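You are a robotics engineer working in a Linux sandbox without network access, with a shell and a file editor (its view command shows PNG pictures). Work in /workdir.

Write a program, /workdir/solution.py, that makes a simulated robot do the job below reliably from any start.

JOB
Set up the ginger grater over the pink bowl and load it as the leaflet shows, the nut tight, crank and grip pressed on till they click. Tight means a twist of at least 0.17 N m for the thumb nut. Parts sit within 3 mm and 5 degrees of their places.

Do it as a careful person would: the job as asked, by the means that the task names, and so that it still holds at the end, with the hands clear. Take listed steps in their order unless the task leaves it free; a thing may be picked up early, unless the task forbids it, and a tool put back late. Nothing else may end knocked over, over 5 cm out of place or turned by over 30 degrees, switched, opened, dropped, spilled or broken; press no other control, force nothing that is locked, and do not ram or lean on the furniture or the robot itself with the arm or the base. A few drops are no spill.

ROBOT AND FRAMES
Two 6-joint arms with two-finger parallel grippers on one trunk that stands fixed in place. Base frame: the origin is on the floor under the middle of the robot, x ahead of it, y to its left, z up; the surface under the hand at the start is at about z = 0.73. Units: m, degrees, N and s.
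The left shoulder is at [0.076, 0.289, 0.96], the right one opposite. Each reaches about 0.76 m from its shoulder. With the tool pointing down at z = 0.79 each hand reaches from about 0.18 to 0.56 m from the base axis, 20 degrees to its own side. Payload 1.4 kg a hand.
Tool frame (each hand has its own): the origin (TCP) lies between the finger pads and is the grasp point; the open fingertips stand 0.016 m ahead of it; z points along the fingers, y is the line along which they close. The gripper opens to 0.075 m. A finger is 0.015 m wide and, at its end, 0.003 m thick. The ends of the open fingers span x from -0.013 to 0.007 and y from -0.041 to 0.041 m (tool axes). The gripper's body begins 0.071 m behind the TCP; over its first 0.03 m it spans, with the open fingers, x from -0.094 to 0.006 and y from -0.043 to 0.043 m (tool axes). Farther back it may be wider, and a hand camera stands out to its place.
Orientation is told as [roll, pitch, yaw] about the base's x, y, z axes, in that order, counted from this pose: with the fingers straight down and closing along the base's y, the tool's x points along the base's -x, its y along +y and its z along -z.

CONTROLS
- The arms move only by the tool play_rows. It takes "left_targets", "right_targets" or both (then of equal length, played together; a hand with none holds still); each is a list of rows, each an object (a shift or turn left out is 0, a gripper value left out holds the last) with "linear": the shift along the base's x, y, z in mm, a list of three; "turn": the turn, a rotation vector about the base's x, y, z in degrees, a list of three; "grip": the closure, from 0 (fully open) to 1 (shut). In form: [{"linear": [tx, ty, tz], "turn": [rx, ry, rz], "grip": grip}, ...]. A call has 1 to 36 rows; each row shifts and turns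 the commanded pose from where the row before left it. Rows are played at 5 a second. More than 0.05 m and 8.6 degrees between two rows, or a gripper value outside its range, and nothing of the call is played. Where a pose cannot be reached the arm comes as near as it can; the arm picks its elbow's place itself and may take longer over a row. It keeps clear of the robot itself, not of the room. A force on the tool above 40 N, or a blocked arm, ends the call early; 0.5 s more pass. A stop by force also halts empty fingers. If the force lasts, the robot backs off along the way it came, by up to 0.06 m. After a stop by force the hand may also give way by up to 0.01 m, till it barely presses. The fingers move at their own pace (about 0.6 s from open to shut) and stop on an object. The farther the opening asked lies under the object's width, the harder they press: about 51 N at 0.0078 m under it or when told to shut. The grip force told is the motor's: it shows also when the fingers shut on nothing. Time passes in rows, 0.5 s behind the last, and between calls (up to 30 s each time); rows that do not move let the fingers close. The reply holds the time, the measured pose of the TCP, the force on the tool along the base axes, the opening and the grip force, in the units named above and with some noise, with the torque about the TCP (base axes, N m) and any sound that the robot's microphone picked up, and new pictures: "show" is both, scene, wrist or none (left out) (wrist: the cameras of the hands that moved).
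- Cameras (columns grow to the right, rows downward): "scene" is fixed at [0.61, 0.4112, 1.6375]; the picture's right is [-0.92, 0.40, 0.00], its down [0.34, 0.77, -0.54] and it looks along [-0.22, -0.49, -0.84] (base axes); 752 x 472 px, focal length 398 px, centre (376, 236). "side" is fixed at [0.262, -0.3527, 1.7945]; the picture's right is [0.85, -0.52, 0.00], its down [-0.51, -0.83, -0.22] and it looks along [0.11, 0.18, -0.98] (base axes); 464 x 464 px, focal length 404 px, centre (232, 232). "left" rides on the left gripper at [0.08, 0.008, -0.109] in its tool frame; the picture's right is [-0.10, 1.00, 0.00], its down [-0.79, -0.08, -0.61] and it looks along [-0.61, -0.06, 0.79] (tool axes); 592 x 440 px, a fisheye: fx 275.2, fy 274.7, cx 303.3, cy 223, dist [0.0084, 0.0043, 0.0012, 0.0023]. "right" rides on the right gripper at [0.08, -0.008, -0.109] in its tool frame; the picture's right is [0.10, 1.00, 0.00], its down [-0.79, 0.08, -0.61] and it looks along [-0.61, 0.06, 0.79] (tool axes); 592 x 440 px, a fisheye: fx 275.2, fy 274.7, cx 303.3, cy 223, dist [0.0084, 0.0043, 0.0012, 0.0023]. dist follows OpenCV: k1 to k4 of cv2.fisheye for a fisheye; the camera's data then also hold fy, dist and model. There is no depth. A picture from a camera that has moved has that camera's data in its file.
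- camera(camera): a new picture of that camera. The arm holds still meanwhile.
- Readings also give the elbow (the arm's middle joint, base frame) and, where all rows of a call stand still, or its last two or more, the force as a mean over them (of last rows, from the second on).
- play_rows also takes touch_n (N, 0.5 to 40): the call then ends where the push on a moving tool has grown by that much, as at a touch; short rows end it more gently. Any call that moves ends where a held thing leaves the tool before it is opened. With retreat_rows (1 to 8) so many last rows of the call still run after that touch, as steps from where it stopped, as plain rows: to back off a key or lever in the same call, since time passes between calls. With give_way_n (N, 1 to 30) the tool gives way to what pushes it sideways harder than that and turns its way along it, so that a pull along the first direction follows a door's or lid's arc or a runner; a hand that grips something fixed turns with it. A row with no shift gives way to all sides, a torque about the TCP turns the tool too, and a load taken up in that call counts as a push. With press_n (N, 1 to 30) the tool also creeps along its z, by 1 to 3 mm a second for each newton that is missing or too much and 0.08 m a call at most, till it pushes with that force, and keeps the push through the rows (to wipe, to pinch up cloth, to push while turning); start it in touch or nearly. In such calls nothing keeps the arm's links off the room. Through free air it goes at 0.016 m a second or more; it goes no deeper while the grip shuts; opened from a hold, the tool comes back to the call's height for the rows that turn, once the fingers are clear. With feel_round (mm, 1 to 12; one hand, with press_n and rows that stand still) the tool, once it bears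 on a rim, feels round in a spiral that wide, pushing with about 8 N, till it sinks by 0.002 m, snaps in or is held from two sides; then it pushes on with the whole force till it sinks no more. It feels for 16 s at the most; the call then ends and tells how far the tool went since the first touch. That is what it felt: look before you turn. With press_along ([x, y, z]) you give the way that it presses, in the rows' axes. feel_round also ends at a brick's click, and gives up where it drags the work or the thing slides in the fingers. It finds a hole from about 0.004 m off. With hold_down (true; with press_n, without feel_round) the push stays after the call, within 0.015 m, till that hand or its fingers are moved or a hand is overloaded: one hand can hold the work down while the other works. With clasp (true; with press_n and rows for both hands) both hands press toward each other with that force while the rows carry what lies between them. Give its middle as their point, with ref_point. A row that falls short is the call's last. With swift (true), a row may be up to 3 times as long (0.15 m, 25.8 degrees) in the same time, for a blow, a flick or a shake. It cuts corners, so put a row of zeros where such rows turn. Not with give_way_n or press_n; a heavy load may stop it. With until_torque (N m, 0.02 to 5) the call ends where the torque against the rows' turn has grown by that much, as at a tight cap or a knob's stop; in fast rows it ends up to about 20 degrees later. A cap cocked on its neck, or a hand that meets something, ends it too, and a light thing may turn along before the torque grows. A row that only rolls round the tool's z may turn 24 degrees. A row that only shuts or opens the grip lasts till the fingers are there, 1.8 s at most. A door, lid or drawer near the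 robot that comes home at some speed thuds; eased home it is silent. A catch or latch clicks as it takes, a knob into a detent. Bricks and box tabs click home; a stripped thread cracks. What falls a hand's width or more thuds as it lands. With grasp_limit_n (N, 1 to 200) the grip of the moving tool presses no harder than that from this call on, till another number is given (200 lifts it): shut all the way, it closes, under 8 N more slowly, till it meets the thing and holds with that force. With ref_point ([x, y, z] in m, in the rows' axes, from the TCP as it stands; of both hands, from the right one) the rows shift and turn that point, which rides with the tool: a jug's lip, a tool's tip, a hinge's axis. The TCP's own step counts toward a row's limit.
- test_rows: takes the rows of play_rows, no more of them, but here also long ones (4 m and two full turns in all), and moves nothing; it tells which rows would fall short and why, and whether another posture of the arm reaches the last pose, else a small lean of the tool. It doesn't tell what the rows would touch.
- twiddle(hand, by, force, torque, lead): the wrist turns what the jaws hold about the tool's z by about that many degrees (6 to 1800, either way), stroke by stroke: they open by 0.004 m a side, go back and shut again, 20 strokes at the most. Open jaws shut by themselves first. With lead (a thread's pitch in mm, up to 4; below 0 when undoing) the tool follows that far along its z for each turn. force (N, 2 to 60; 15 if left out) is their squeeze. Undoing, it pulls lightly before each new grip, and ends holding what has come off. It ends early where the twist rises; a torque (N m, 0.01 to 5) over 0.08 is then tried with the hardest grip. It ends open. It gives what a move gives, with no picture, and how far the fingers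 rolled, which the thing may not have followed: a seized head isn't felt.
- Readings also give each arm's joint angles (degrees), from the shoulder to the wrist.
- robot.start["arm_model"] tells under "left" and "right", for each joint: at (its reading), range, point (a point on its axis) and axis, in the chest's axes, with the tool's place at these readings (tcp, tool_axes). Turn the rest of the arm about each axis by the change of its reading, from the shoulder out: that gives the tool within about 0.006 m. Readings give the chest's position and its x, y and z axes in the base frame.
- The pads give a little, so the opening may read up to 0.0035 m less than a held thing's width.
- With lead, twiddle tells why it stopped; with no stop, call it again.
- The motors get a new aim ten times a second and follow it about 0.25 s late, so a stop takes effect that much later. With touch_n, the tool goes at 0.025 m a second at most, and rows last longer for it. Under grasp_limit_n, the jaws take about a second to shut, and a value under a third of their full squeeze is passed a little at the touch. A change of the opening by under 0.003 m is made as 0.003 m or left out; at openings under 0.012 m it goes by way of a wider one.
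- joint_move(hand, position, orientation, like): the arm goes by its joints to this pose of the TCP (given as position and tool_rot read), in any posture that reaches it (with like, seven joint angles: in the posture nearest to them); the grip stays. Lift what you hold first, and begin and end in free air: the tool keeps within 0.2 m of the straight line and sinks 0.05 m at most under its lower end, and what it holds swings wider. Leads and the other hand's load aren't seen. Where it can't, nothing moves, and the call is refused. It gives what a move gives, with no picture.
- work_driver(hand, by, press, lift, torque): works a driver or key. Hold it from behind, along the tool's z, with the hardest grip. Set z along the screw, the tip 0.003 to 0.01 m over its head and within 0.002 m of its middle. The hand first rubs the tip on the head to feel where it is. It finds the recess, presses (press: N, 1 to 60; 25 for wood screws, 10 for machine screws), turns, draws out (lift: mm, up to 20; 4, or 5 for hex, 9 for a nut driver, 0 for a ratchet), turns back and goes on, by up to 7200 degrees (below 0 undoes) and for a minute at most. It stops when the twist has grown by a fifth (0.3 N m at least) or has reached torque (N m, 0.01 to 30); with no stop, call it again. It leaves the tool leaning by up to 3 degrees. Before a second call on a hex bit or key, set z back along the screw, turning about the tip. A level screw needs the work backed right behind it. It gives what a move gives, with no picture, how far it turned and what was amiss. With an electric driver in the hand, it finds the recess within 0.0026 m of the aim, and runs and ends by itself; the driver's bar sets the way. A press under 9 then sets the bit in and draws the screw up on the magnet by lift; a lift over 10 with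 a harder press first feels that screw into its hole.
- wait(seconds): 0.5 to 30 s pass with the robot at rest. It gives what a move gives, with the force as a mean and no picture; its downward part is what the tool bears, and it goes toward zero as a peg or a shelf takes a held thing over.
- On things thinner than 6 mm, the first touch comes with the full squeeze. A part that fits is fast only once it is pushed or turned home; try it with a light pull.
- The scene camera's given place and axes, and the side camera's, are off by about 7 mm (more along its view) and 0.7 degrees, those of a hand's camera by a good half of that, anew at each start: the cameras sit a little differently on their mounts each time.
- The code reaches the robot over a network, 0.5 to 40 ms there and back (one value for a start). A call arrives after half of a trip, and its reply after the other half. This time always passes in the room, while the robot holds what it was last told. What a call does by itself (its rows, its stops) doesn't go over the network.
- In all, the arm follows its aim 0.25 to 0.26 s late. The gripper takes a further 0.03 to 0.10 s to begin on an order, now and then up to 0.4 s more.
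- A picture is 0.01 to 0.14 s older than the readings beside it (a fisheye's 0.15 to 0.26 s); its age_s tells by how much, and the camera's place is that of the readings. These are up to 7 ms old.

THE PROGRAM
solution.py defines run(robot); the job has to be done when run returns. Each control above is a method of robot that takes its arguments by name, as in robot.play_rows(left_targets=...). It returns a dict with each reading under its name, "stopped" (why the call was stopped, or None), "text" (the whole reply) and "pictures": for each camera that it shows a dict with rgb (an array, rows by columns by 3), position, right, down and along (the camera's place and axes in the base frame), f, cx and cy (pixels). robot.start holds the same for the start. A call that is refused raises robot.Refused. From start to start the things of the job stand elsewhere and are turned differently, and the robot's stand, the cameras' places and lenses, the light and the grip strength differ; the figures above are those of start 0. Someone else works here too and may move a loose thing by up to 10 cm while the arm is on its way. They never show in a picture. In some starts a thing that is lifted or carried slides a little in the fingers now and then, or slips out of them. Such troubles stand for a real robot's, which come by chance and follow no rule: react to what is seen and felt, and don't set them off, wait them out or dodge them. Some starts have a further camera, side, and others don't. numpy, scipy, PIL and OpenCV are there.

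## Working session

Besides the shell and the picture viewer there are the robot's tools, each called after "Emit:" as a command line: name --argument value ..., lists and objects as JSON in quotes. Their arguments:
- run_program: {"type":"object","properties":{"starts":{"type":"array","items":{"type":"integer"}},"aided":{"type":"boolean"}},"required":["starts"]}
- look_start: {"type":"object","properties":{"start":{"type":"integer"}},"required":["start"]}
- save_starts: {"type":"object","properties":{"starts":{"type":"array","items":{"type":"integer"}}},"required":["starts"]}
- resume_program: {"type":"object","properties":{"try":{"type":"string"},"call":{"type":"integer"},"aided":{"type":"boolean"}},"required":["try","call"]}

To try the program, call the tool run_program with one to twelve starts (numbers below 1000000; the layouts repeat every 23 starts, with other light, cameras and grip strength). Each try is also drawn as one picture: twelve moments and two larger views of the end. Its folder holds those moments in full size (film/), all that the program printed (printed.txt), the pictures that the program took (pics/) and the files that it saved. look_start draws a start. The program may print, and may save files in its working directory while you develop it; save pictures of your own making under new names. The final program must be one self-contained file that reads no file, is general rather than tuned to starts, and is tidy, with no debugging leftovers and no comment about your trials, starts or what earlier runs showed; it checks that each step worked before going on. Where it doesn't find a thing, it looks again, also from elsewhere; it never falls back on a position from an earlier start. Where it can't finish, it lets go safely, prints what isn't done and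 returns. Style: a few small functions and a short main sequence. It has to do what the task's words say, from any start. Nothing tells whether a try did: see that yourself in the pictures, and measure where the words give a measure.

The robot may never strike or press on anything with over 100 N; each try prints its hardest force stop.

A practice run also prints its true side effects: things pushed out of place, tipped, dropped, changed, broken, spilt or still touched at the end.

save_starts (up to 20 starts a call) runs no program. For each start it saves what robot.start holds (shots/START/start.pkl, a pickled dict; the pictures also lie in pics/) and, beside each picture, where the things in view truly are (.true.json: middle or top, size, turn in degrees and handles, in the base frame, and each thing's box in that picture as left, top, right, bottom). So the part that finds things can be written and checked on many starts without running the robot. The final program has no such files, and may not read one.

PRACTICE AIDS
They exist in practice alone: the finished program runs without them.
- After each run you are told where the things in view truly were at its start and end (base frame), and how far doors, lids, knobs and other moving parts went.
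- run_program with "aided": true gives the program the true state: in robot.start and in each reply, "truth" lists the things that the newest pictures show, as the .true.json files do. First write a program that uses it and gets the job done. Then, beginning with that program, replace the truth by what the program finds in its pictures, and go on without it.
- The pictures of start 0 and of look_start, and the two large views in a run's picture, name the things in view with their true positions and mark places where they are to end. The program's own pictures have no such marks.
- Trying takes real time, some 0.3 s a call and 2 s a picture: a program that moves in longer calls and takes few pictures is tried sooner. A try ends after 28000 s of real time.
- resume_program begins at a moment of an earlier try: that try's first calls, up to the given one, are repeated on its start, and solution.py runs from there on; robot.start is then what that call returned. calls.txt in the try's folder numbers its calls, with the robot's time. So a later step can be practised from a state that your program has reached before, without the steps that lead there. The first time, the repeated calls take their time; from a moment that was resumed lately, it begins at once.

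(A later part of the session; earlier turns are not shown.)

```bash
cd /workdir; cat src/60_arm* src/65_plan*
```

```text
# ---------------------------------------------------------------- moving the arms

MOUNT = {"left": from_step([80.2, 7.94, -108.6, -28.45, -31.37, 91.77]),
         "right": from_step([80.1, -7.85, -108.6, -30.56, -27.72, 81.11])}
PLAY = np.array([0.15, 0.2, 0.2, 0.7, 0.7, 0.7])
FRICTION = np.array([0.1, 0.3, 0.25, 0.2, 0.15, 0.15])


class Arm(Frame):
    """The frame of a tool. The soft joints have an aim and a reading, and truly stand an error off the reading."""

    def __init__(self, world, side):
        super().__init__(Frame(world, shift(*SHOULDER[side]), spread(4, 0.7)), EYE, spread(1, 1, 1, 2.2, 2.2, 2.7))
        self.side, self.error, self.camera = side, np.zeros(6), Frame(self, MOUNT[side], spread(0))
        self.aim = self.read = self.reading()
        self.busy, self.pinch, self.mishaps = False, 0.0, np.zeros((0, 6))
        self.follow()

    def reading(self):
        roll, pitch, yaw = self.world.reply[self.side + "_tool_rot"]
        position = np.multiply(self.world.reply[self.side + "_position"], 1000)
        return joints_for(self.side, shift(*position) @ turn("z", yaw) @ turn("y", pitch) @ turn("x", roll) @ turn("y", 180))

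    def follow(self):
        before, self.read, self.width = self.read, self.reading(), self.world.reply[self.side + "_width"] * 1000
        self.loosen(spread(*PLAY) * min(abs(self.read - before).max() / 60, 1))
        self.correct(0)

    def own_slopes(self):
        return joint_slopes(self.side, self.read + self.error)

    def correct(self, step):
        self.error = self.error + step
        self.place = shift(*-SHOULDER[self.side]) @ links(self.side, self.read + self.error)[-1]

    def links(self, joints):
        return self.parent.pose @ shift(*-SHOULDER[self.side]) @ np.array(links(self.side, joints + self.error))

    def joints_for(self, tool):
        return joints_for(self.side, shift(*SHOULDER[self.side]) @ inv(self.parent.pose) @ tool) - self.error

    def strain(self, joints, force, point=(0, 0, 10)):
        """How far the aim has to lead the joints for a point of the tool to push with a force."""
        *frames, tool = self.links(joints)
        point = tool[..., :3, :3] @ point + tool[..., :3, 3]
        return np.stack([(np.cross(point - frame[..., :3, 3], force) * frame[..., :3, axis]).sum(-1)
                         for frame, axis in zip(frames, (2, 1, 1, 1, 2, 0))], -1) / STIFFNESS

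    def sag(self, joints):
        return self.strain(joints, (0, 0, self.held.kind.weight if self.held else 0))

    @property
    def push(self):
        """The force that the tool exerts, beyond bearing its load."""
        slopes, lead = self.strain(self.read, np.eye(3)), self.aim - self.read - self.sag(self.read)
        return np.linalg.lstsq((slopes / FRICTION).T, lead / FRICTION, rcond=None)[0]

    @property
    def lag(self):
        return norm((self.links(self.aim - self.sag(self.read))[-1] - self.pose)[:3, 3])

    def shun(self):
        self.mishaps = np.vstack([self.mishaps, self.read])

    def dread(self, joints):
        """How often something went wrong near each set of joint angles."""
        return (cdist(joints * (2, 2, 2, 1, 1, 1), self.mishaps * (2, 2, 2, 1, 1, 1), "chebyshev") < 24).sum(1)

    def fingers(self):
        return [(FINGER, np.diag([1, side, 1, 1]) @ shift(y=self.width / 2)) for side in (1, -1)]

    @property
    def held(self):
        return next((thing for thing in self.world.things if thing.parent is self), None)


def note(world, reply):
    """Takes in what a move gave."""
    world.reply = reply
    world.clicked |= "snap" in reply["text"] or "click" in reply["text"]
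    for arm in world.arms:
        arm.follow()
        if reply["stopped"] or f"{arm.side} hand out of reach" in reply["text"]:
            arm.aim = arm.read
    for arm in world.arms:
        if arm.held and arm.pinch and (arm.width < max(0.4 * arm.pinch, arm.pinch - 4) or "left the tool" in reply["text"]):
            feel_slip(arm, arm.held)
    if reply["stopped"]:
        raise Setback(f"a move was stopped: {reply['stopped']}")


def feel_slip(arm, thing):
    """Shuts the jaws anew to feel whether a thing that has slid is still between them."""
    least, arm.pinch = min(0.4 * arm.pinch, 2), 0.0
    set_jaws(arm, 0, thing.kind.squeeze)
    if arm.width < least:
        lose(thing)
        raise Setback(f"the {thing.name} slipped out of the fingers")
    arm.pinch = arm.width
    thing.loosen(spread(6, 10))
    raise Setback(f"the {thing.name} slid in the fingers")


def rows_for(arm, path):
    tools = links(arm.side, path)[-1]
    return [dict(linear=(b - a)[:3, 3].tolist(), turn=to_step(b @ inv(a))[3:].tolist()) for a, b in zip(tools, tools[1:])]


def play(paths):
    """Takes the aim of one arm, or of both, along a path of joint angles."""
    world = next(iter(paths)).world
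    rows = {arm: rows_for(arm, np.array([arm.aim, *path])) for arm, path in paths.items()}
    for first in range(0, max(map(len, rows.values())), 36):
        reply = world.robot.play_rows(**{arm.side + "_targets": rows[arm][first:first + 36] for arm in rows})
        for arm, path in paths.items():
            arm.aim = path[:first + 36][-1]
        note(world, reply)
        if "would meet" in world.reply["text"]:
            arm.shun()
            raise Blocked("the robot was in its own way")


def drive(aims, pace=1.0, still=0):
    """Moves the aim of one arm, or of both, straight to new joint angles."""
    rough = [row for arm, aim in aims.items() for row in rows_for(arm, np.linspace(arm.aim, aim, 9))]
    count = int(8 * max(max(norm(row["linear"]) / 32, norm(row["turn"]) / 6.4) for row in rough) / pace) + 1
    shares = np.minimum(np.arange(1, count + still + 1) / count, 1)
    shares -= 0.04 * np.sin(2 * np.pi * shares) + 0.015 * np.sin(4 * np.pi * shares)
    play({arm: arm.aim + np.outer(shares, aim - arm.aim) for arm, aim in aims.items()})


def set_jaws(arm, width, squeeze=200):
    rows = [dict(grip=float(np.clip(1 - width / 75, 0, 1))), {}]
    note(arm.world, arm.world.robot.play_rows(**{arm.side + "_targets": rows}, grasp_limit_n=squeeze))


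def ease(arm, aim, pace):
    """Moves the aim, and takes it back if the tool meets something."""
    drive({arm: aim}, pace)
    if norm(arm.push) > 8 and arm.lag > 5:
        drive({arm: arm.read + arm.sag(arm.read)})
        arm.shun()
        raise Blocked(f"the {arm.side} hand met something")


def nudge(arm, tool):
    """Moves the aim by nearly as much as the tool is off a pose."""
    ease(arm, arm.aim + 0.8 * (arm.joints_for(tool) - arm.read), 0.25)


def slide(arm, way, length, push, stride=4):
    """Moves the tool along a line, pushing harder where it sticks. Tells how far it got."""
    start, trim, gone, force = arm.pose, arm.aim - arm.read, 0.0, 0.0
    while force <= push and gone < length:
        goal = arm.joints_for(shift(*way * min(gone + stride, length + 1.5)) @ start)
        drive({arm: goal + trim + arm.strain(goal, force * way)}, 0.15)
        before, gone = gone, (arm.pose - start)[:3, 3] @ way
        force = force + 1.5 if gone - before < 1.2 else max(force - 1.5, 0) if gone - before > 1.5 * stride else force
    return gone


def settle(arm, tool, tolerance=0.8, tries=4):
    for _ in range(tries):
        miss = to_step(inv(tool) @ arm.pose)
        if norm(miss[:3]) < tolerance and norm(miss[3:]) < 1.5 * tolerance:
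            return
        nudge(arm, tool)


def glide(arm, tool, pace=0.3):
    """A short, straight move through free air."""
    goal = np.clip(arm.joints_for(tool), LOWEST - 1, HIGHEST + 1)
    ease(arm, goal + arm.sag(goal) + FRICTION * np.tanh((goal - arm.read) / 0.3), pace)


def photograph(arm):
    return View(arm.world.robot.camera(camera=arm.side)["pictures"][arm.side], arm.camera)


def calibrate_camera(arm):
    """Finds how the camera sits on the hand from its picture of the open fingers."""
    view, guess = photograph(arm), inv(MOUNT[arm.side])
    doubt = carry(MOUNT[arm.side]) @ spread(4, 4, 6, 0.3, 0.3, 0.3) @ carry(MOUNT[arm.side]).T
    fits = [fit(view, arm.fingers(), guess, doubt, shift(z=z) @ guess, 24, reaches=(8, 4, 2, 2)) for z in (-10, -5, 0, 5, 10)]
    arm.camera.place, arm.lens = inv(max(fits, key=lambda found: found.merit).pose), view


# ---------------------------------------------------------------- keeping clear

def finger_balls():
    for z in (14.6, 9, 2, -7, -18, -32, -50):
        radius = np.interp(z, (-58, -40, -14.5, 12.5), (11.5, 8.3, 3.2, 1.4))
        for x in np.linspace(radius - 5.6 - 0.8 * max(12.5 - z, 0), 8 - radius, 4):
            yield from ((x, radius, z, radius, 0.5), (x, -radius, z, radius, -0.5))


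HAND_BALLS = np.array([*finger_balls(), *((x, y, -73, 18, 0) for x in (-80, -56, -32, -8) for y in (-29, 0, 29)),
                       (20, 0, -135, 12, 0), (50, 0, -128, 10, 0), (84, 0, -113, 21, 0), (-44, 0, -112, 32, 0), (-44, 0, -166, 38, 0),
                       (-15, 29, -54, 9, 0.5), (-15, -29, -54, 9, -0.5)])
ARM_BALLS = [(1, (0, 0, 170), 42), (1, (0, 0, 264), 52), *((2, (x, 0, 55), 45) for x in (60, 120, 180)),
             (3, (0, 0, 0), 50), (3, (70, 0, 66), 38), (3, (30, 0, 50), 38)]
TRUNK = Shape([box((-200, 154), both(440), (805, 880)), *(lathe([(860, 62), (1005, 62)], shift(60, y)) for y in (300, -300))])
FAR = 40.0


def hand_balls(tools, widths):
    centres = HAND_BALLS[:, :3] + np.multiply.outer(widths, np.outer(HAND_BALLS[:, 4], (0, 1, 0)))
    return at(tools, centres), HAND_BALLS[:, 3]


def arm_balls(arm, joints, widths, load=None):
    """Centres and radii of balls that fill the arm, and what it carries, at each set of joint angles."""
    frames = arm.links(joints)
    balls = [(at(frames[link], [centre]), [radius]) for link, centre, radius in ARM_BALLS] + [hand_balls(frames[-1], widths)]
    if load:
        balls.append((at(frames[-1] @ load.place, load.kind.skin), np.full(len(load.kind.skin), 2)))
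    return np.concatenate([centres for centres, _ in balls], -2), np.concatenate([radii for _, radii in balls])


def gap_to(placed, centres, radii):
    """For each set of balls, the least gap to any of the placed shapes."""
    points, sizes = centres.reshape(-1, 3), np.resize(radii, centres.size // 3)
    gaps = np.full(len(points), FAR)
    for shape, pose in placed:
        middle, reach = at(pose, shape.middle), abs(pose[:3, :3]) @ shape.half + FAR
        near = np.flatnonzero((abs(points[:, 0] - middle[0]) < reach[0] + sizes) & (abs(points[:, 1] - middle[1]) < reach[1] + sizes))
        local = at(inv(pose), points[near])
        gap = norm(np.maximum(abs(local - shape.middle) - shape.half, 0))
        close = gap - sizes[near] < 25
        gap[close] = np.maximum(gap[close], shape.gap(local[close]))
        gaps[near] = np.minimum(gaps[near], gap - sizes[near])
    return gaps.reshape(centres.shape[:-1]).min(-1)


def obstacles(world, *ignored):
    return [(TRUNK, EYE)] + [(t.shape, t.pose) for t in world.things if t.known and t not in ignored]


def fence_gap(world, centres, radii):
    """How far each set of balls stays within a funnel round the robot and the parts; other things may stand beyond it."""
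    inside = np.vstack([[(-300, -650), (-300, 650), (330, -480), (330, 480), (500, 0)], world.table,
                        *(t.middle[:2] for t in world.things if t.known > 1 and not len(world.table))])
    planes = ConvexHull(inside).equations
    beyond = (centres[..., :2] @ planes[:, :2].T + planes[:, 2]).max(-1)
    return (20 + 0.45 * (centres[..., 2] - TABLE) - beyond - radii).min(-1)


def gap_to_arm(arm, joints, centres, radii):
    others, sizes = arm_balls(arm, np.array(joints), arm.width)
    apart = [(cdist(centres.reshape(-1, 3), other) - sizes).min(1).reshape(len(centres), -1) for other in others]
    return (apart - radii).min((0, 2)) - 10


def clearance(arm, joints, booked=()):
    """For each set of joint angles, how far the arm and its load stay from everything, and from where the other arm will be."""
    centres, radii = arm_balls(arm, joints, arm.width, arm.held)
    return np.min([gap_to(obstacles(arm.world, arm.held), centres, radii), gap_to_arm(arm.other, [arm.other.read, *booked], centres, radii),
                   (centres[..., 2] - radii).min(1) - TABLE, fence_gap(arm.world, centres, radii) + 20], 0)


def waypoints(arm, ends):
    """Joint angles over the two ends of a way, and round about the line between them."""
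    chance = arm.world.chance
    lifts = shift(*chance.uniform(20, 160, 50) * chance.normal((0, 0, 1), (0.3, 0.3, 0), (50, 3)).T)
    lifted = arm.joints_for(lifts @ np.tile(arm.links(ends)[-1], (25, 1, 1)) @ shift(z=-chance.exponential(25, 50)))
    between = ends[0] + chance.uniform(-0.2, 1.2, (300, 1)).clip(0, 1) * (ends[1] - ends[0])
    between += chance.uniform(3, 35, (300, 1)) * chance.normal((0, -0.5, 0, 0, 0, 0), 1, (300, 6))
    return np.clip(np.vstack([lifted, between]), LOWEST + 3, HIGHEST - 3)


def route(arm, goal, margin=24):
    """Joint angles to pass through on the way to the goal."""
    ends = np.array([arm.read, goal])
    tight = clearance(arm, ends)

    def free(path):
        return clearance(arm, path) >= np.minimum((tight - 3 + margin / 40 * cdist(path, ends, "chebyshev")).min(1), margin)

    nodes = waypoints(arm, ends)
    nodes = np.vstack([ends, nodes[free(nodes)][:130]])
    lengths, tried = cdist(nodes, nodes) + 15, set()
    for _ in range(500):
        cost, toward = dijkstra(lengths, indices=1, return_predecessors=True)
        if np.isinf(cost[0]):
            break
        stops = [0]
        while stops[-1] != 1:
            stops.append(toward[stops[-1]])
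        for a, b in zip(stops, stops[1:]):
            if (a, b) not in tried and not free(np.linspace(nodes[a], nodes[b], 4 + int(norm(nodes[a] - nodes[b]) / 2.5))).all():
                lengths[[a, b]] += 3
                lengths[a, b] = lengths[b, a] = np.inf
                break
            tried.add((a, b))
        else:
            return nodes[stops[1:]]
    if margin < 10:
        raise Blocked(f"the {arm.side} arm has no free way")
    return route(arm, goal, margin - 8)


def travel(arm, goal):
    """Goes round all things to new joint angles. An empty arm in free air shows where its aim truly is."""
    if arm.busy and not arm.held:
        raise Blocked(f"the {arm.side} hand holds on to something")
    for joints in route(arm, goal):
        drive({arm: joints + arm.sag(joints)}, 0.4 if arm.held else 1, still=1)
        if abs(arm.read - joints).max() > 5 and arm.lag > 10:
            drive({arm: arm.read})
            arm.shun()
            raise Blocked(f"the {arm.side} arm was held up")
    if not arm.held:
        arm.aim = arm.read + np.clip(arm.aim - arm.read, -1.5 * FRICTION, 1.5 * FRICTION)


def rest(arm):
    joints = np.array([math.copysign(20, SHOULDER[arm.side][1]), -10, 110, 65, 0, 0])
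    if abs(arm.read - joints).max() > 3 and not arm.busy:
        travel(arm, joints)


def viewpoints(arm, target, things, across, nearest, booked):
    """Joint angles from which the arm's camera sees much of the things, looking across the given directions; best first."""
    low, high, chance = np.array([-180, 110, -180, nearest, -30, -35]), np.array([180, 180, 180, nearest + 200, -8, 35]), arm.world.chance

    def rate(draws):
        bearing, lean, roll, distance, up, aside = (low + (high - low) * draws).T
        eyes = (shift(*target) @ turn("z", bearing) @ turn("y", lean) @ turn("z", roll)
                @ shift(z=-distance) @ turn("x", up) @ turn("y", aside))
        joints = arm.joints_for(eyes @ inv(arm.camera.place))
        marks = sum(1.5 * np.log(norm(np.cross(unit(target - eyes[:, :3, 3]), way)) + 0.1) for way in across)
        marks = marks - np.log(distance) - norm(joints - arm.read) / 400 - arm.dread(joints) - 99
        fine = slack(joints) > 4
        marks[fine] += 99 + np.minimum(clearance(arm, joints[fine], booked) - 24, 0)
        return marks, joints, eyes

    def seen(eye):
        lines = [visible_lines(arm.lens, [(t.shape, EYE)], inv(eye) @ t.pose, blockers_for(eye, [t], [arm.other])) for t in things]
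        return sum(np.log(weights.sum() + 1) for *_, weights, _ in lines)

    draws = chance.uniform(0, 1, (4000, 6))
    draws = draws[np.argsort(-rate(draws)[0])[:30]]
    for scale in np.geomspace(0.15, 0.04, 8):
        tries = np.clip(draws + np.linspace(0, scale, 16)[:, None, None] * chance.normal(0, (0.4, 1, 0.4, 2, 3, 3), (16, 30, 6)), 0, 1)
        draws = tries[rate(tries.reshape(-1, 6))[0].reshape(16, 30).argmax(0), np.arange(30)]
    found = [(mark + seen(eye), joints) for mark, joints, eye in zip(*rate(draws)) if mark > -14]
    return [joints for _, joints in sorted(found, key=lambda pair: -pair[0])]


def point_camera(arm, target, things=(), across=(), nearest=150, booked=()):
    for joints in viewpoints(arm, target, things, across, nearest, booked)[:5]:
        with contextlib.suppress(Blocked):
            return travel(arm, joints)
    raise Blocked(f"the {arm.side} camera finds no place to look from")
```

```bash
cd /workdir; cat L B; ls runs | tail -14; ./B 070_start159 'own way' 14 | cut -c1-260
```

```text
#!/bin/bash
# L run [from [to]] : compact log
awk -v a=${2:-0} -v b=${3:-99999} '!($1+0>0) || ($1>=a && $1<=b)' /workdir/runs/$1*/log.txt | grep -v "${X:-> travel\|set_jaws\|> bring\|> take_hold\|> insert}" | sed 's/  */ /g; s/\[ /[/g; s/ \]/]/g' | cut -c1-${C:-150}
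#!/bin/bash
# B run pattern n : the n lines before each matching setback
X="${X:-set_jaws\|> take_hold\|> insert\|grp \|> scan\|> find\|> frame_m}" C=${C:-115} /workdir/L $1 | grep -m${M:-1} -B$3 "SETBACK.*$2"
068_start146
069_start146
070_start148
070_start149
070_start150
070_start151
070_start152
070_start153
070_start154
070_start155
070_start156
070_start157
070_start158
070_start159
1065 see r hopper 0.89 25 d [-0.2 -0.1 0.1 0. -0. 0.] sd 0.60
1065 see r pusher 0.87 182 d [-0.1 0.1 -0.1 0. -0. 0.1] sd 0.31
1068 see l hopper 0.75 90 d [0.2 0.1 0. -0. 0.1 0.] sd 0.36
1068 see l pusher 0.87 97 d [0.1 -0.3 -0.2 -0. 0.1 -0.1] sd 0.57
1069 see r hopper 0.84 22 d [-0. -0.2 -0. 0.1 -0. 0.] sd 0.47
1069 see r pusher 0.89 184 d [-0. -0. 0.1 -0. -0. -0.] sd 0.26
1071 miss [0.3 -0.1 27. -0. -0. -0.]
1074 slid 8.40 of 7.03 F 0.53
1074 miss [0.1 -0.1 18.6 -0. -0. -0.]
1075 miss [0. -0.3 18.6 -0. -0. -0.]
1084 slid 17.84 of 22.63 F 0.74
1084 miss [-0.4 -0.7 0.8 -0.6 -0.4 0.1]
1084 > let_go right hopper
1087 !! play_rows None right : row 5 (row 5: the arm would meet the other arm; short by 0.007 m and 0.0 degrees)
1087 SETBACK the robot was in its own way
```

```bash
cd /workdir; cat src/70_find* src/50_world*
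```

```text
# ---------------------------------------------------------------- finding things

LEVELS = [(RED, (0.5, 2), 1), (PINK, (0.7,), 1), (TAN, (0.5, 1.2, 2.2), 1), (GLASS, (0.5, 1.1), 9), (DARK, (0.9, 1.3), 9), (DARK, (0.4,), 1)]


def patches(view):
    """The tint and the convex outline of each coloured patch that stands mostly free of others, largest first."""
    found, coloured = [], cv2.dilate(view.tints[[RED, PINK]].max(0), np.ones((3, 3)))
    for tint, levels, bridge in LEVELS:
        for level in levels:
            mask = view.tints[tint] > level + (tint == DARK) * coloured
            mask = cv2.morphologyEx(mask.astype(np.uint8), cv2.MORPH_OPEN, np.ones((3, 3)))
            mask = cv2.morphologyEx(mask, cv2.MORPH_CLOSE, np.ones((bridge, bridge)))
            for edge in cv2.findContours(mask, cv2.RETR_EXTERNAL, cv2.CHAIN_APPROX_NONE)[0]:
                outline = cv2.convexHull(edge)[:, 0].astype(np.float32)
                area, centre = cv2.contourArea(outline), centre_of(outline)
                if area < 40 or any(t == tint and abs(a / area - 1) < 0.2 and norm(c - centre) < 4 for a, c, t, _ in found):
                    continue
                if tint == DARK and (sample(view.tints[DARK], edge + 5 * unit(edge - centre)) > 0.5).mean() > 0.55:
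                    continue
                if tint in (RED, PINK) or (sample(coloured, edge + 3 * unit(edge - centre)) > 0.5).mean() < 0.25:
                    found.append((area, centre, tint, outline))
    return [patch[2:] for patch in sorted(found, key=lambda patch: -patch[0])]


def centre_of(outline):
    moments = cv2.moments(outline)
    return np.array([moments["m10"], moments["m01"]], np.float32) / (moments["m00"] + 1e-9)


def likeness(view, patch, pose, outline):
    """How much an outline has in common with that of a shape's tinted patch, middle on middle."""
    own = cv2.convexHull(view.project(at(pose, patch)).astype(np.float32))[:, 0]
    common = cv2.intersectConvexConvex(own - centre_of(own), outline - centre_of(outline))[0]
    return common / (cv2.contourArea(own) + cv2.contourArea(outline) - common)


def lay_on_ray(thing, eye, ray, stance, point):
    """The pose on the table in which a point of a thing in the given stance lies on a camera's ray.
    What has been dropped may lie on the base instead."""
    point, ray, base = at(stance, point), eye[:3, :3] @ ray, thing.world.base
    low, high = (eye[:3, 3] + ray * (floor + point[2] - eye[2, 3]) / min(ray[2], -0.1) for floor in (TABLE, TABLE + 18))
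    on_base = thing.dropped and base.known and (abs(at(inv(base.pose), high)[:2]) < base.shape.half[:2]).all()
    return shift(*(high if on_base else low) - point) @ stance


def perched(thing, pose):
    return at(pose, thing.shape.corners)[:, 2].min() > TABLE + 8


def sighting(view, outline, thing, patch, pose):
    """A patch read as a thing near some pose: how well it fits, the kind, the pose on the table, the pose in the camera's frame."""
    eye, shape = view.camera.pose, thing.shape
    matrix = carry(inv(pose) @ shift(*at(pose, patch.mean(0))))
    doubt = matrix @ (spread(5, 5, 5, 2, 2, 10) + ASKEW * perched(thing, pose)) @ matrix.T
    found = fit(view, [(shape, EYE)], inv(eye) @ pose, doubt, inv(eye) @ pose, 8)
    quality = found.merit * likeness(view, patch, found.pose, outline) ** 0.5 * found.support / (found.support + 6)
    way, stance = stance_near(thing.rests, eye @ found.pose)
    pose = lay_on_ray(thing, eye, unit(at(found.pose, shape.middle)), stance, shape.middle)
    return quality * (1 if way < len(thing.kind.rests) else 1.05 if thing.kind is NUT else 0.93), thing.kind, pose, found.pose


def sightings(view, outline, thing, patch):
    """The ways to read a patch as a thing."""
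    eye, kind, world = view.camera.pose, thing.kind, thing.world
    ray, middle = view.rays(centre_of(outline)), (patch.max(0) + patch.min(0)) / 2
    poses = [lay_on_ray(thing, eye, ray, turn("z", yaw) @ rest, middle)
             for rest in thing.rests for yaw in range(0, 360 // len(kind.folds) if rest[2, 2] > 0.9 else 360, 15)]
    spot = poses[0][:3, 3]
    if spot[0] < 135 or unit(spot - eye[:3, 3])[2] > -0.45 or min(norm(spot - shoulder) for shoulder in SHOULDER.values()) > 850:
        return []
    if len(world.table) and on_top(world, spot[None]) < -130:
        return []
    alike = np.array([likeness(view, patch, inv(eye) @ pose, outline) for pose in poses])
    found = [sighting(view, outline, thing, patch, poses[i]) for i in np.argsort(-alike)[:6 + 4 * len(thing.rests)]
             if alike[i] > max(0.5, alike.max() - 0.2)]
    if found and kind.twin is not None:
        found.append(sighting(view, outline, thing, patch, eye @ max(found, key=lambda s: s[0])[3] @ kind.twin))
    return [s for s in found if s[0] > 0.35]


def turned_alike(kind, pose, other):
    return np.trace(inv(pose) @ other @ kind.folds, axis1=1, axis2=2).max() > 3.8


def lay_down(thing, pose, doubt=30):
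    thing.put(thing.world, pose, spread(0))
    thing.loosen(spread(doubt, doubt, 0.3, 0.5, 0.5, doubt / 2) + ASKEW * perched(thing, pose))
    thing.fallen = abs(pose[2, 2] - thing.kind.rests[0, 2, 2]) > 0.3


def lose(thing):
    """Takes a thing to lie somewhere under where it was last."""
    lay_down(thing, on_table(*thing.pose[:2, 3]) @ thing.kind.rests[0])
    thing.known, thing.lead, thing.rests = 0.01, 0.0, thing.kind.falls


def take_in(view, found):
    """Takes in the readings of one patch, best first. What more pictures show, and show better, overrules the rest."""
    world, (quality, kind, pose, _) = view.camera.world, found[0]
    spot = at(pose, kind.shape.middle)
    world.sighted.append((quality, view.number, kind, spot))
    backing = sorted(s[:2] for s in world.sighted if s[2] is kind and norm(s[3] - spot) < 35)
    evidence = sum({number: quality for quality, number in backing}.values())
    apart = {t: norm(t.middle - spot) for t in world.things if t.known}
    rivals = [t for t in apart if apart[t] < (40 if t.kind is kind else 22) and t is not world.cradle]
    thing = min((t for t in world.loose if t.kind is kind), key=lambda t: apart[t] - 99 if t in rivals else t.known)
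    if thing not in rivals:
        if any(t.known > evidence or t not in world.loose for t in [thing, *rivals]):
            return
        for rival in rivals:
            rival.known = 0.0
        lay_down(thing, pose)
        thing.lead = 0.0
    for_it, against = ([s for s in found if s[1] is kind and turned_alike(kind, s[2], thing.pose) == alike] + [(0.3,)]
                       for alike in (True, False))
    thing.lead += for_it[0][0] - against[0][0]
    if thing.lead < 0:
        thing.lead, for_it = -thing.lead, against
        lay_down(thing, for_it[0][2])
    if len(for_it) > 1:
        thing.known = max(thing.known, evidence)
        observe(view, thing, start=for_it[0][3])


def blank_known(view):
    """Takes the colour out of whatever in a picture is accounted for, so that a thing that has fallen against it stands out."""
    world, masks = view.camera.world, np.zeros(view.tints.shape, np.uint8)
    for thing in sorted((t for t in world.things if t.known >= 1 and not t.dropped), key=lambda t: (t is world.cradle, -norm(t.shape.half))):
        if thing is world.cradle or thing.fitted or observe(view, thing).score > SEEN or thing is world.base:
            corners = at(inv(view.camera.pose) @ thing.pose, thing.shape.corners)
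            if corners[:, 2].min() > 0 and thing.kind is not HOPPER:
                for tint in {RED: [RED], PINK: [PINK]}.get(thing.shape.tint, [TAN, DARK, GLASS]):
                    cv2.fillConvexPoly(masks[tint], cv2.convexHull(view.project(corners).round().astype(np.int32)), 1)
    view.tints *= [1 - cv2.dilate(mask, np.ones((3, 3))) for mask in masks]


def scan(view):
    """Takes in every loose thing that a picture shows."""
    world = view.camera.world
    if any(t.dropped for t in world.loose):
        blank_known(view)
    for tint, outline in patches(view):
        things = {t.kind: t for t in sorted(world.loose, key=lambda t: len(t.rests)) if t.shape.tint == tint}
        if found := [s for thing in things.values() for patch in thing.shape.patches for s in sightings(view, outline, thing, patch)]:
            take_in(view, sorted(found, key=lambda s: -s[0]))


def nearest_arm(thing):
    return min(thing.world.arms, key=lambda arm: (arm.busy, norm(thing.middle - SHOULDER[arm.side])))


def close_look(arm, thing):
    rest(arm.other)
    point_camera(arm, thing.middle, [thing], unit(arm.world.chance.normal(EYE[:2, :3], 0.5)), 150 + norm(thing.shape.half))
    return photograph(arm)


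def inspect(thing):
    """Looks at a loose thing from near by, and forgets it if it is not seen."""
    world, spot, known = thing.world, thing.middle, thing.known
    view, thing.known = close_look(nearest_arm(thing), thing), 0.01
    world.sighted = [s for s in world.sighted if norm(s[3] - spot) > 35]
    scan(view)
    if thing.known < 0.5:
        found = observe(view, thing)
        thing.known = 0.6 * (found.score > SEEN + 2.5 / (found.support + 1))
    if thing.known and norm(thing.middle - spot) < 35:
        thing.known += known
    elif len(world.table) and thing.kind not in (BASE, DRUM):
        thing.rests = thing.kind.falls
        scan(view)


def overviews(world):
    """Takes the two cameras over the table in turn, three times in slightly different ways."""
    for offset, farther in ((0, 0), (12, 110), (-12, 0)):
        for arm, outward in ((world.left, 1), (world.right, -1)):
            for bearing, reach, rise, tilt in ((0, 330, 60, 18), (35, 320, 60, 12), (0, 240, -20, -15), (-35, 300, 60, 12)):
                tool = shift(*SHOULDER[arm.side]) @ turn("z", bearing * outward + offset) @ shift(reach + farther, 0, rise)
                with contextlib.suppress(Setback):
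                    rest(arm.other)
                    travel(arm, arm.joints_for(tool @ turn("y", 180 - tilt - offset / 2)).clip(LOWEST + 3, HIGHEST - 3))
                    yield photograph(arm)
            for _ in range(2 * any(t.dropped for t in world.loose)):
                with contextlib.suppress(Setback):
                    yield close_look(arm, world.base)


def find(*things):
    """Looks round till the things are known, and which way round they lie."""
    views, looks = overviews(things[0].world), dict.fromkeys(things, 0)
    for count in itertools.count():
        while unsure := [t for t in things if t.known and (t.known < 1 or t.lead < 0.12) and looks[t] < 4]:
            if count < 8 and len(things) > 1:
                break
            looks[unsure[0]] += 1
            with contextlib.suppress(Setback):
                inspect(unsure[0])
        missing = [t.name for t in things if t.known < 1]
        if not missing and not unsure:
            return
        if not (view := next(views, None)):
            raise Setback("not found: " + ", ".join(missing))
        scan(view)


def locate(thing):
    """Makes sure of a loose thing before it is picked up, and of any other that has been lost."""
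    for each in [t for t in thing.world.loose if t.known < 1 and t is not thing] + [thing]:
        if each.known:
            inspect(each)
        find(each)


def survey(world):
    for arm in world.arms:
        rest(arm)
        calibrate_camera(arm)
    find(*world.loose)
    world.cradle.put(world.drum, inv(CRADLED), spread(0))
    world.cradle.hang_on(world)
    world.cradle.known = 1.0
    world.table = np.vstack([at(t.pose, t.shape.corners)[:, :2] for t in world.things])


# ---------------------------------------------------------------- where everything is

STATES, SEEN, GLIMPSED = 6 * 26, 0.55, 0.4
HELD, LYING = spread(3, 3, 6, 6, 6, 6), spread(6, 6, 0.3, 0.5, 0.5, 8)
SWUNG, ASKEW = spread(0.3, 0.3, 2, 1, 1, 10), spread(0, 0, 4, 9, 9, 0)


class Frame:
    """A pose that hangs on another one. One Kalman filter keeps the errors of all frames."""

    def __init__(self, parent, place, doubt):
        self.world = parent.world
        self.slot = slice(6 * len(self.world.frames), 6 * len(self.world.frames) + 6)
        self.world.frames.append(self)
        self.put(parent, place, doubt)

    @property
    def pose(self):
        return self.parent.pose @ self.place

    def own_slopes(self):
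        return np.eye(6)

    def slopes(self):
        """The frame's step, in its own axes, for each of the filter's errors."""
        slopes = carry(inv(self.place)) @ self.parent.slopes()
        slopes[:, self.slot] += self.own_slopes()
        return slopes

    def slopes_from(self, other):
        return self.slopes() - carry(inv(self.pose) @ other.pose) @ other.slopes()

    def correct(self, step):
        self.place = self.place @ from_step(step)

    def loosen(self, doubt):
        self.world.doubt[self.slot, self.slot] += doubt

    def put(self, parent, place, doubt):
        self.parent, self.place = parent, place
        self.world.doubt[self.slot] = self.world.doubt[:, self.slot] = 0
        self.world.doubt[self.slot, self.slot] = doubt

    def hang_on(self, parent):
        change = np.eye(STATES)
        change[self.slot] = self.slopes_from(parent)
        self.world.doubt = change @ self.world.doubt @ change.T
        self.parent, self.place = parent, inv(parent.pose) @ self.pose


class Thing(Frame):
    """It hangs on the world while it lies loose, on an arm while it is held, and on another thing once it is fitted.
    It is known by the sum of its sightings, each worth less than 1; the way round that it is taken to lie has a lead on the others."""

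    def __init__(self, world, name, kind):
        self.name, self.kind, self.shape, self.known, self.lead = name, kind, kind.shape, 0.0, 0.0
        self.rests, self.fallen = CRADLED[None] if kind is DRUM else kind.rests, False
        super().__init__(world, EYE, spread(0))

    @property
    def middle(self):
        return at(self.pose, self.shape.middle)

    @property
    def fitted(self):
        return isinstance(self.parent, Thing)

    @property
    def dropped(self):
        return self.rests is self.kind.falls

    def in_own_axes(self, doubt):
        """Takes a doubt about the thing's middle, in the room's axes."""
        matrix = carry(inv(self.pose) @ shift(*self.middle))
        return matrix @ doubt @ matrix.T

    def loosen(self, doubt):
        super().loosen(self.in_own_axes(doubt))


class World:
    pose = EYE

    def __init__(self, robot):
        self.robot, self.world, self.frames, self.doubt = robot, self, [], np.zeros((STATES, STATES))
        self.chance, self.reply, self.clicked = np.random.default_rng(0), robot.start, False
        self.arms = self.left, self.right = Arm(self, "left"), Arm(self, "right")
        self.left.other, self.right.other = self.right, self.left
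        kinds = dict(base=BASE, bowl=BOWL, drum=DRUM, cradle=CRADLE, housing=HOUSING, column=COLUMN, pusher=PUSHER,
                     crank=CRANK, ginger=GINGER, second_ginger=GINGER, nut=NUT, grip=GRIP, hopper=HOPPER)
        self.things = [Thing(self, name, kind) for name, kind in kinds.items()]
        self.__dict__.update({thing.name: thing for thing in self.things})
        self.table, self.kept, self.sighted = np.zeros((0, 2)), np.zeros((0, 4, 4)), []

    @property
    def loose(self):
        return [thing for thing in self.things if thing.parent is self and thing is not self.cradle]

    def slopes(self):
        return np.zeros((6, STATES))

    def correct(self, errors):
        for frame in self.frames:
            frame.correct(errors[frame.slot])


def blockers_for(eye, things, arms):
    """The shapes, placed in the camera's frame, that may stand between a camera pose and some things."""
    placed = [(t.shape, t.pose) for t in things[0].world.things if t.known and t not in things and t.kind not in (CRADLE, HOPPER)]
    placed += [(shape, arm.pose @ place) for arm in arms for shape, place in arm.fingers() + [(PALM, EYE)]]
    line = np.vstack([np.linspace(eye[:3, 3], t.middle, 20) for t in things])
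    cone = np.hstack([np.linspace(0, norm(t.shape.half), 20) for t in things])
    return [(shape, inv(eye) @ pose) for shape, pose in placed
            if (norm(line - at(pose, shape.middle)) - cone).min() < norm(shape.half)]


def best_fit(view, group, guess, doubt, blockers, start=None):
    """Fits from as many starts as the doubt calls for."""
    if start is not None:
        return fit(view, group, guess, doubt, start, 0, blockers)
    steps = np.random.default_rng(0).multivariate_normal(np.zeros(6), doubt, 16, check_valid="ignore")
    starts = [guess, guess] + [guess @ from_step(step) for step in steps]
    corners = group[0][0].corners
    moves = view.project(at(np.array(starts), corners)) - view.project(at(guess, corners))
    slip, warp = np.sqrt((moves.mean(1) ** 2).mean()), moves.std(1).mean()
    fits = []
    for start, reaches in zip(starts[:int(min(2 + 3 * warp, 12))], itertools.cycle([(4, 3, 2), (8, 5, 3, 2)])):
        fits.append(fit(view, group, guess, doubt, start, min(4 * slip, 60) * (slip > 1.5), blockers, reaches))
        if fits[-1].merit > 0.88:
            break
    return max(fits, key=lambda found: found.merit)


def picture_noise(view, shape, pose):
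    """What a good fit leaves in doubt, however many edges it has."""
    distance, ray, size = norm(at(pose, shape.middle)), unit(inv(pose)[:3, 3] - shape.middle), norm(shape.half)
    blur = 0.25 * distance / view.focal[0]
    noise = spread(blur + 0.003 * size, np.degrees(blur / size) + 0.1)
    noise[:3, :3] += np.outer(ray, ray) * (0.7 * blur * distance / size) ** 2
    return noise


def observe(view, thing, *company, start=None):
    """Corrects the filter by what a picture shows of a thing, or of several as one body."""
    world, camera = thing.world, view.camera
    guess, slopes = inv(camera.pose) @ thing.pose, thing.slopes_from(camera)
    group = [(t.shape, inv(thing.pose) @ t.pose) for t in (thing, *company)]
    blockers = blockers_for(camera.pose, [thing, *company], world.arms)
    noise = picture_noise(view, thing.shape, guess) + spread(1, 0.5) * bool(company)
    doubt = slopes @ world.doubt @ slopes.T + noise
    found = best_fit(view, group, guess, doubt, blockers, start)
    upsets = {world: thing.in_own_axes(LYING), camera.parent: thing.in_own_axes(HELD), world.drum: SWUNG}
    if found.merit < 0.83 and not company and thing.parent in upsets:
        second = best_fit(view, group, guess, doubt + upsets[thing.parent], blockers)
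        if second.merit > max(found.merit + 0.08, SEEN) + 4 / (second.support + 1):
            Frame.loosen(thing, upsets[thing.parent])
            found, doubt = second, doubt + upsets[thing.parent]
    if found.score > SEEN:
        pull = (found.information + inv(doubt)) @ to_step(inv(guess) @ found.pose)
        doubt = slopes @ world.doubt @ slopes.T + noise * (1 + 8 * max(0.85 - found.score, 0)) ** 2
        gain, left = world.doubt @ slopes.T @ inv(doubt), inv(found.information + inv(doubt))
        world.doubt = world.doubt - gain @ (doubt - left) @ gain.T
        world.doubt = (world.doubt + world.doubt.T) / 2
        world.correct(gain @ left @ pull)
        world.correct(gain @ to_step(inv(thing.pose) @ camera.pose @ guess @ from_step(slopes @ gain @ left @ pull)))
    return found
```

```bash
cd /workdir/dev; python3 - <<'E'
from sub import *
sub('75','''    set_jaws(arm, arm.width + 14)
    glide(arm, arm.pose @ shift(z=-45))
''','''    set_jaws(arm, arm.width + 14)
    with contextlib.suppress(Blocked):
        glide(arm, arm.pose @ shift(z=-45))
''')
E
python3 build.py; cd ..; wc solution.py; python3 -m pyflakes solution.py 2>&1 | head; grep -n "print\|open(\|#" solution.py | grep -v "^.*# -----" | head -20; sed -n 1,135p solution.py
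```

```text
  2206  13638 109141 solution.py
python3.13: No module named pyflakes
2194:            print(f"{name}: {trouble}")
2206:    print("Not done: " + ", ".join(left) if left else "The grater is set up and loaded.")
"""Assembles the ginger grater. Lengths are in mm, angles in degrees, poses are 4 x 4 matrices."""
import contextlib
import functools
import itertools
import math

import cv2
import numpy as np
from scipy.sparse.csgraph import dijkstra
from scipy.spatial import ConvexHull
from scipy.spatial.distance import cdist

TABLE = 730.0
EYE = np.eye(4)


class Setback(Exception):
    """A step did not work out."""


class Blocked(Setback):
    """An arm does not get to where it was to go."""


# ---------------------------------------------------------------- poses

def shift(x=0.0, y=0.0, z=0.0):
    pose = np.zeros(np.broadcast(x, y, z).shape + (4, 4)) + EYE
    pose[..., 0, 3], pose[..., 1, 3], pose[..., 2, 3] = x, y, z
    return pose


def turn(axis, angle):
    i, j = {"x": (1, 2), "y": (2, 0), "z": (0, 1)}[axis]
    pose = np.zeros(np.shape(angle) + (4, 4)) + EYE
    pose[..., i, i] = pose[..., j, j] = np.cos(np.radians(angle))
    pose[..., j, i] = np.sin(np.radians(angle))
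    pose[..., i, j] = -pose[..., j, i]
    return pose


inv = np.linalg.inv


def at(pose, points):
    origin = pose[:3, 3] if pose.ndim == 2 else pose[..., None, :3, 3]
    return np.asarray(points, float) @ pose[..., :3, :3].swapaxes(-1, -2) + origin


def from_step(step):
    """The pose for a step: a shift and a rotation vector, six numbers in all."""
    pose = shift(*step[:3])
    pose[:3, :3] = cv2.Rodrigues(np.radians(np.asarray(step[3:], float)))[0]
    return pose


def to_step(pose):
    return np.r_[pose[:3, 3], np.degrees(cv2.Rodrigues(pose[:3, :3])[0].ravel())]


def carry(pose):
    """The matrix that turns a small step in the pose's own axes into the same step in the outer axes."""
    matrix = np.kron(np.eye(2), pose[:3, :3])
    matrix[:3, 3:] = np.radians(np.cross(pose[:3, 3], pose[:3, :3].T).T)
    return matrix


def on_table(x, y, yaw=0.0):
    return shift(x, y, TABLE) @ turn("z", yaw)


def yaw_of(pose):
    return np.degrees(np.arctan2(pose[..., 1, 0], pose[..., 0, 0]))


def wrap(angle, period=360):
    return (angle + period / 2) % period - period / 2


def norm(vectors):
    return np.sqrt((np.asarray(vectors) ** 2).sum(-1))


def unit(vectors):
    return np.asarray(vectors) / (norm(vectors)[..., None] + 1e-12)


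def spread(*deviations):
    """A covariance from six standard deviations, or from one for shifts and one for turns."""
    return np.diag(np.square(np.repeat(deviations, 6 // len(deviations)).astype(float)))


# ---------------------------------------------------------------- the arms' geometry

SHOULDER = {"left": np.array([60.0, 300, 960]), "right": np.array([60.0, -300, 960])}
LOWEST, HIGHEST = np.array([-110, -60, 24, -86, -84, -116]), np.array([110, 114, 165, 86, 84, 116])
STIFFNESS = np.radians([86, 86, 86, 10.8, 10.8, 10.8]) * 1000


def links(side, joints):
    """The frames of the six links and of the tool."""
    a = np.moveaxis(joints, -1, 0)
    steps = [shift(*SHOULDER[side]) @ turn("z", a[0]), shift(20) @ turn("y", a[1]), shift(z=264) @ turn("y", a[2] - 90),
             shift(245, 0, 60) @ turn("y", a[3]), shift(74) @ turn("z", a[4]), turn("x", a[5]),
             turn("y", 90) @ shift(44, 0, 166.3)]
    return list(itertools.accumulate(steps, np.matmul))


def joints_for(side, tool):
    """The joint angles for tool poses, whatever their limits; the elbow comes out straight where the arm is too short."""
    wrist = tool[..., :3, 3] - tool[..., :3, :3] @ (44, 0, 166.3) - SHOULDER[side]
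    heading = np.arctan2(wrist[..., 1], wrist[..., 0])
    ahead = np.cos(heading) * tool[..., 0, 2] + np.sin(heading) * tool[..., 1, 2]
    aside = np.cos(heading)[..., None] * tool[..., 1, :3] - np.sin(heading)[..., None] * tool[..., 0, :3]
    pitch = np.arctan2(-tool[..., 2, 2], ahead)
    out, up = norm(wrist[..., :2]) - 20 - 74 * np.cos(pitch), wrist[..., 2] + 74 * np.sin(pitch)
    upper, fore = 264, math.hypot(245, 60)
    bend = np.arccos(np.clip((out ** 2 + up ** 2 - upper ** 2 - fore ** 2) / (2 * upper * fore), -1, 1))
    lean = np.arctan2(out, up) - np.arctan2(fore * np.sin(bend), upper + fore * np.cos(bend))
    elbow = bend + math.atan2(60, 245)
    return np.degrees(np.stack([heading, lean, elbow, pitch - lean - elbow + np.pi / 2,
                                np.arcsin(np.clip(aside[..., 2], -1, 1)), np.arctan2(aside[..., 0], aside[..., 1])], -1))


def slack(joints):
    """How far the joints are from their nearest limit."""
    return np.minimum(joints - LOWEST, HIGHEST - joints).min(-1)


def joint_slopes(side, joints):
    """The tool's step, in its own axes, for a degree of each joint."""
    *frames, tool = links(side, joints)
    return np.array([carry(inv(tool) @ frame)[:, axis] for frame, axis in zip(frames, (5, 4, 4, 4, 5, 3))]).T
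```

```bash
cd /workdir; cat > dev/lint.py <<'E'
import ast,builtins,re,symtable,collections
s=open('/workdir/solution.py').read()
top=symtable.symtable(s,'s','exec')
defined={x.get_name() for x in top.get_symbols() if x.is_assigned() or x.is_imported() or x.is_namespace()}
def walk(t):
    for x in t.get_symbols():
        if x.is_global() and x.is_referenced() and x.get_name() not in defined and not hasattr(builtins,x.get_name()): print('undefined',t.get_name(),x.get_name())
    for c in t.get_children(): walk(c)
walk(top)
words=collections.Counter(re.findall(r'\w+',s))
print('unused globals',[n for n in defined if words[n]<2])
tree=ast.parse(s)
for f in ast.walk(tree):
    if isinstance(f,ast.FunctionDef):
        if words[f.name]<2: print('unused def',f.name)
        loads={n.id for n in ast.walk(f) if isinstance(n,ast.Name) and isinstance(n.ctx,ast.Load)}
        stores={n.id for n in ast.walk(f) if isinstance(n,ast.Name) and isinstance(n.ctx,ast.Store)}|{a.arg for a in f.args.args}
        u=stores-loads-{'_','self'}
        if u: print('unused',f.name,u)
        if f.end_lineno-f.lineno>28: print('long',f.name,f.end_lineno-f.lineno)
print('max line',max(map(len,s.split('\n'))))
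E
python3 dev/lint.py; cat dev/F; cat dev/m.py | head -60
```

```text
unused globals []
long plan_drags 29
max line 148
#!/bin/bash
cd /workdir/dev; export OMP_NUM_THREADS=1 OPENBLAS_NUM_THREADS=1
echo ${@:-$(seq 0 22)} | xargs -n1 -P2 python3 fake.py 2>&1 | grep -v "^ *[~^]*$" | tail -30 | cut -c1-260

_pd=plan_drags
def plan_drags(w,b):
    r=_pd(w,b); log('plan',w.base.pose[:2,3],yaw_of(w.base.pose),*[(p,round(s[-1].real),round(s[-1].imag),round(np.angle(h[-1],deg=True))) for p,s,h in r[0]],r[1]); return r
_attempt,_steps=attempt,steps
_STOP=None
def attempt(w,name,step,arg):
    log('STEP',name); ok=_attempt(w,name,step,arg)
    if step is survey: log(*[f'{t.name[:4]} {t.known:.1f}/{t.lead:.2f}' for t in w.loose])
    if not ok: snap(w,'x')
    if ok: snap(w,str([s[0] for s in _steps(w)].index(name)))
    return ok and name!=_STOP
def steps(w):
    _D.world=w
    if _RESUME: restore(w,_RESUME[1])
    return _steps(w)[_RESUME[2]+1 if _RESUME else 0:]
run=harness(run)
```

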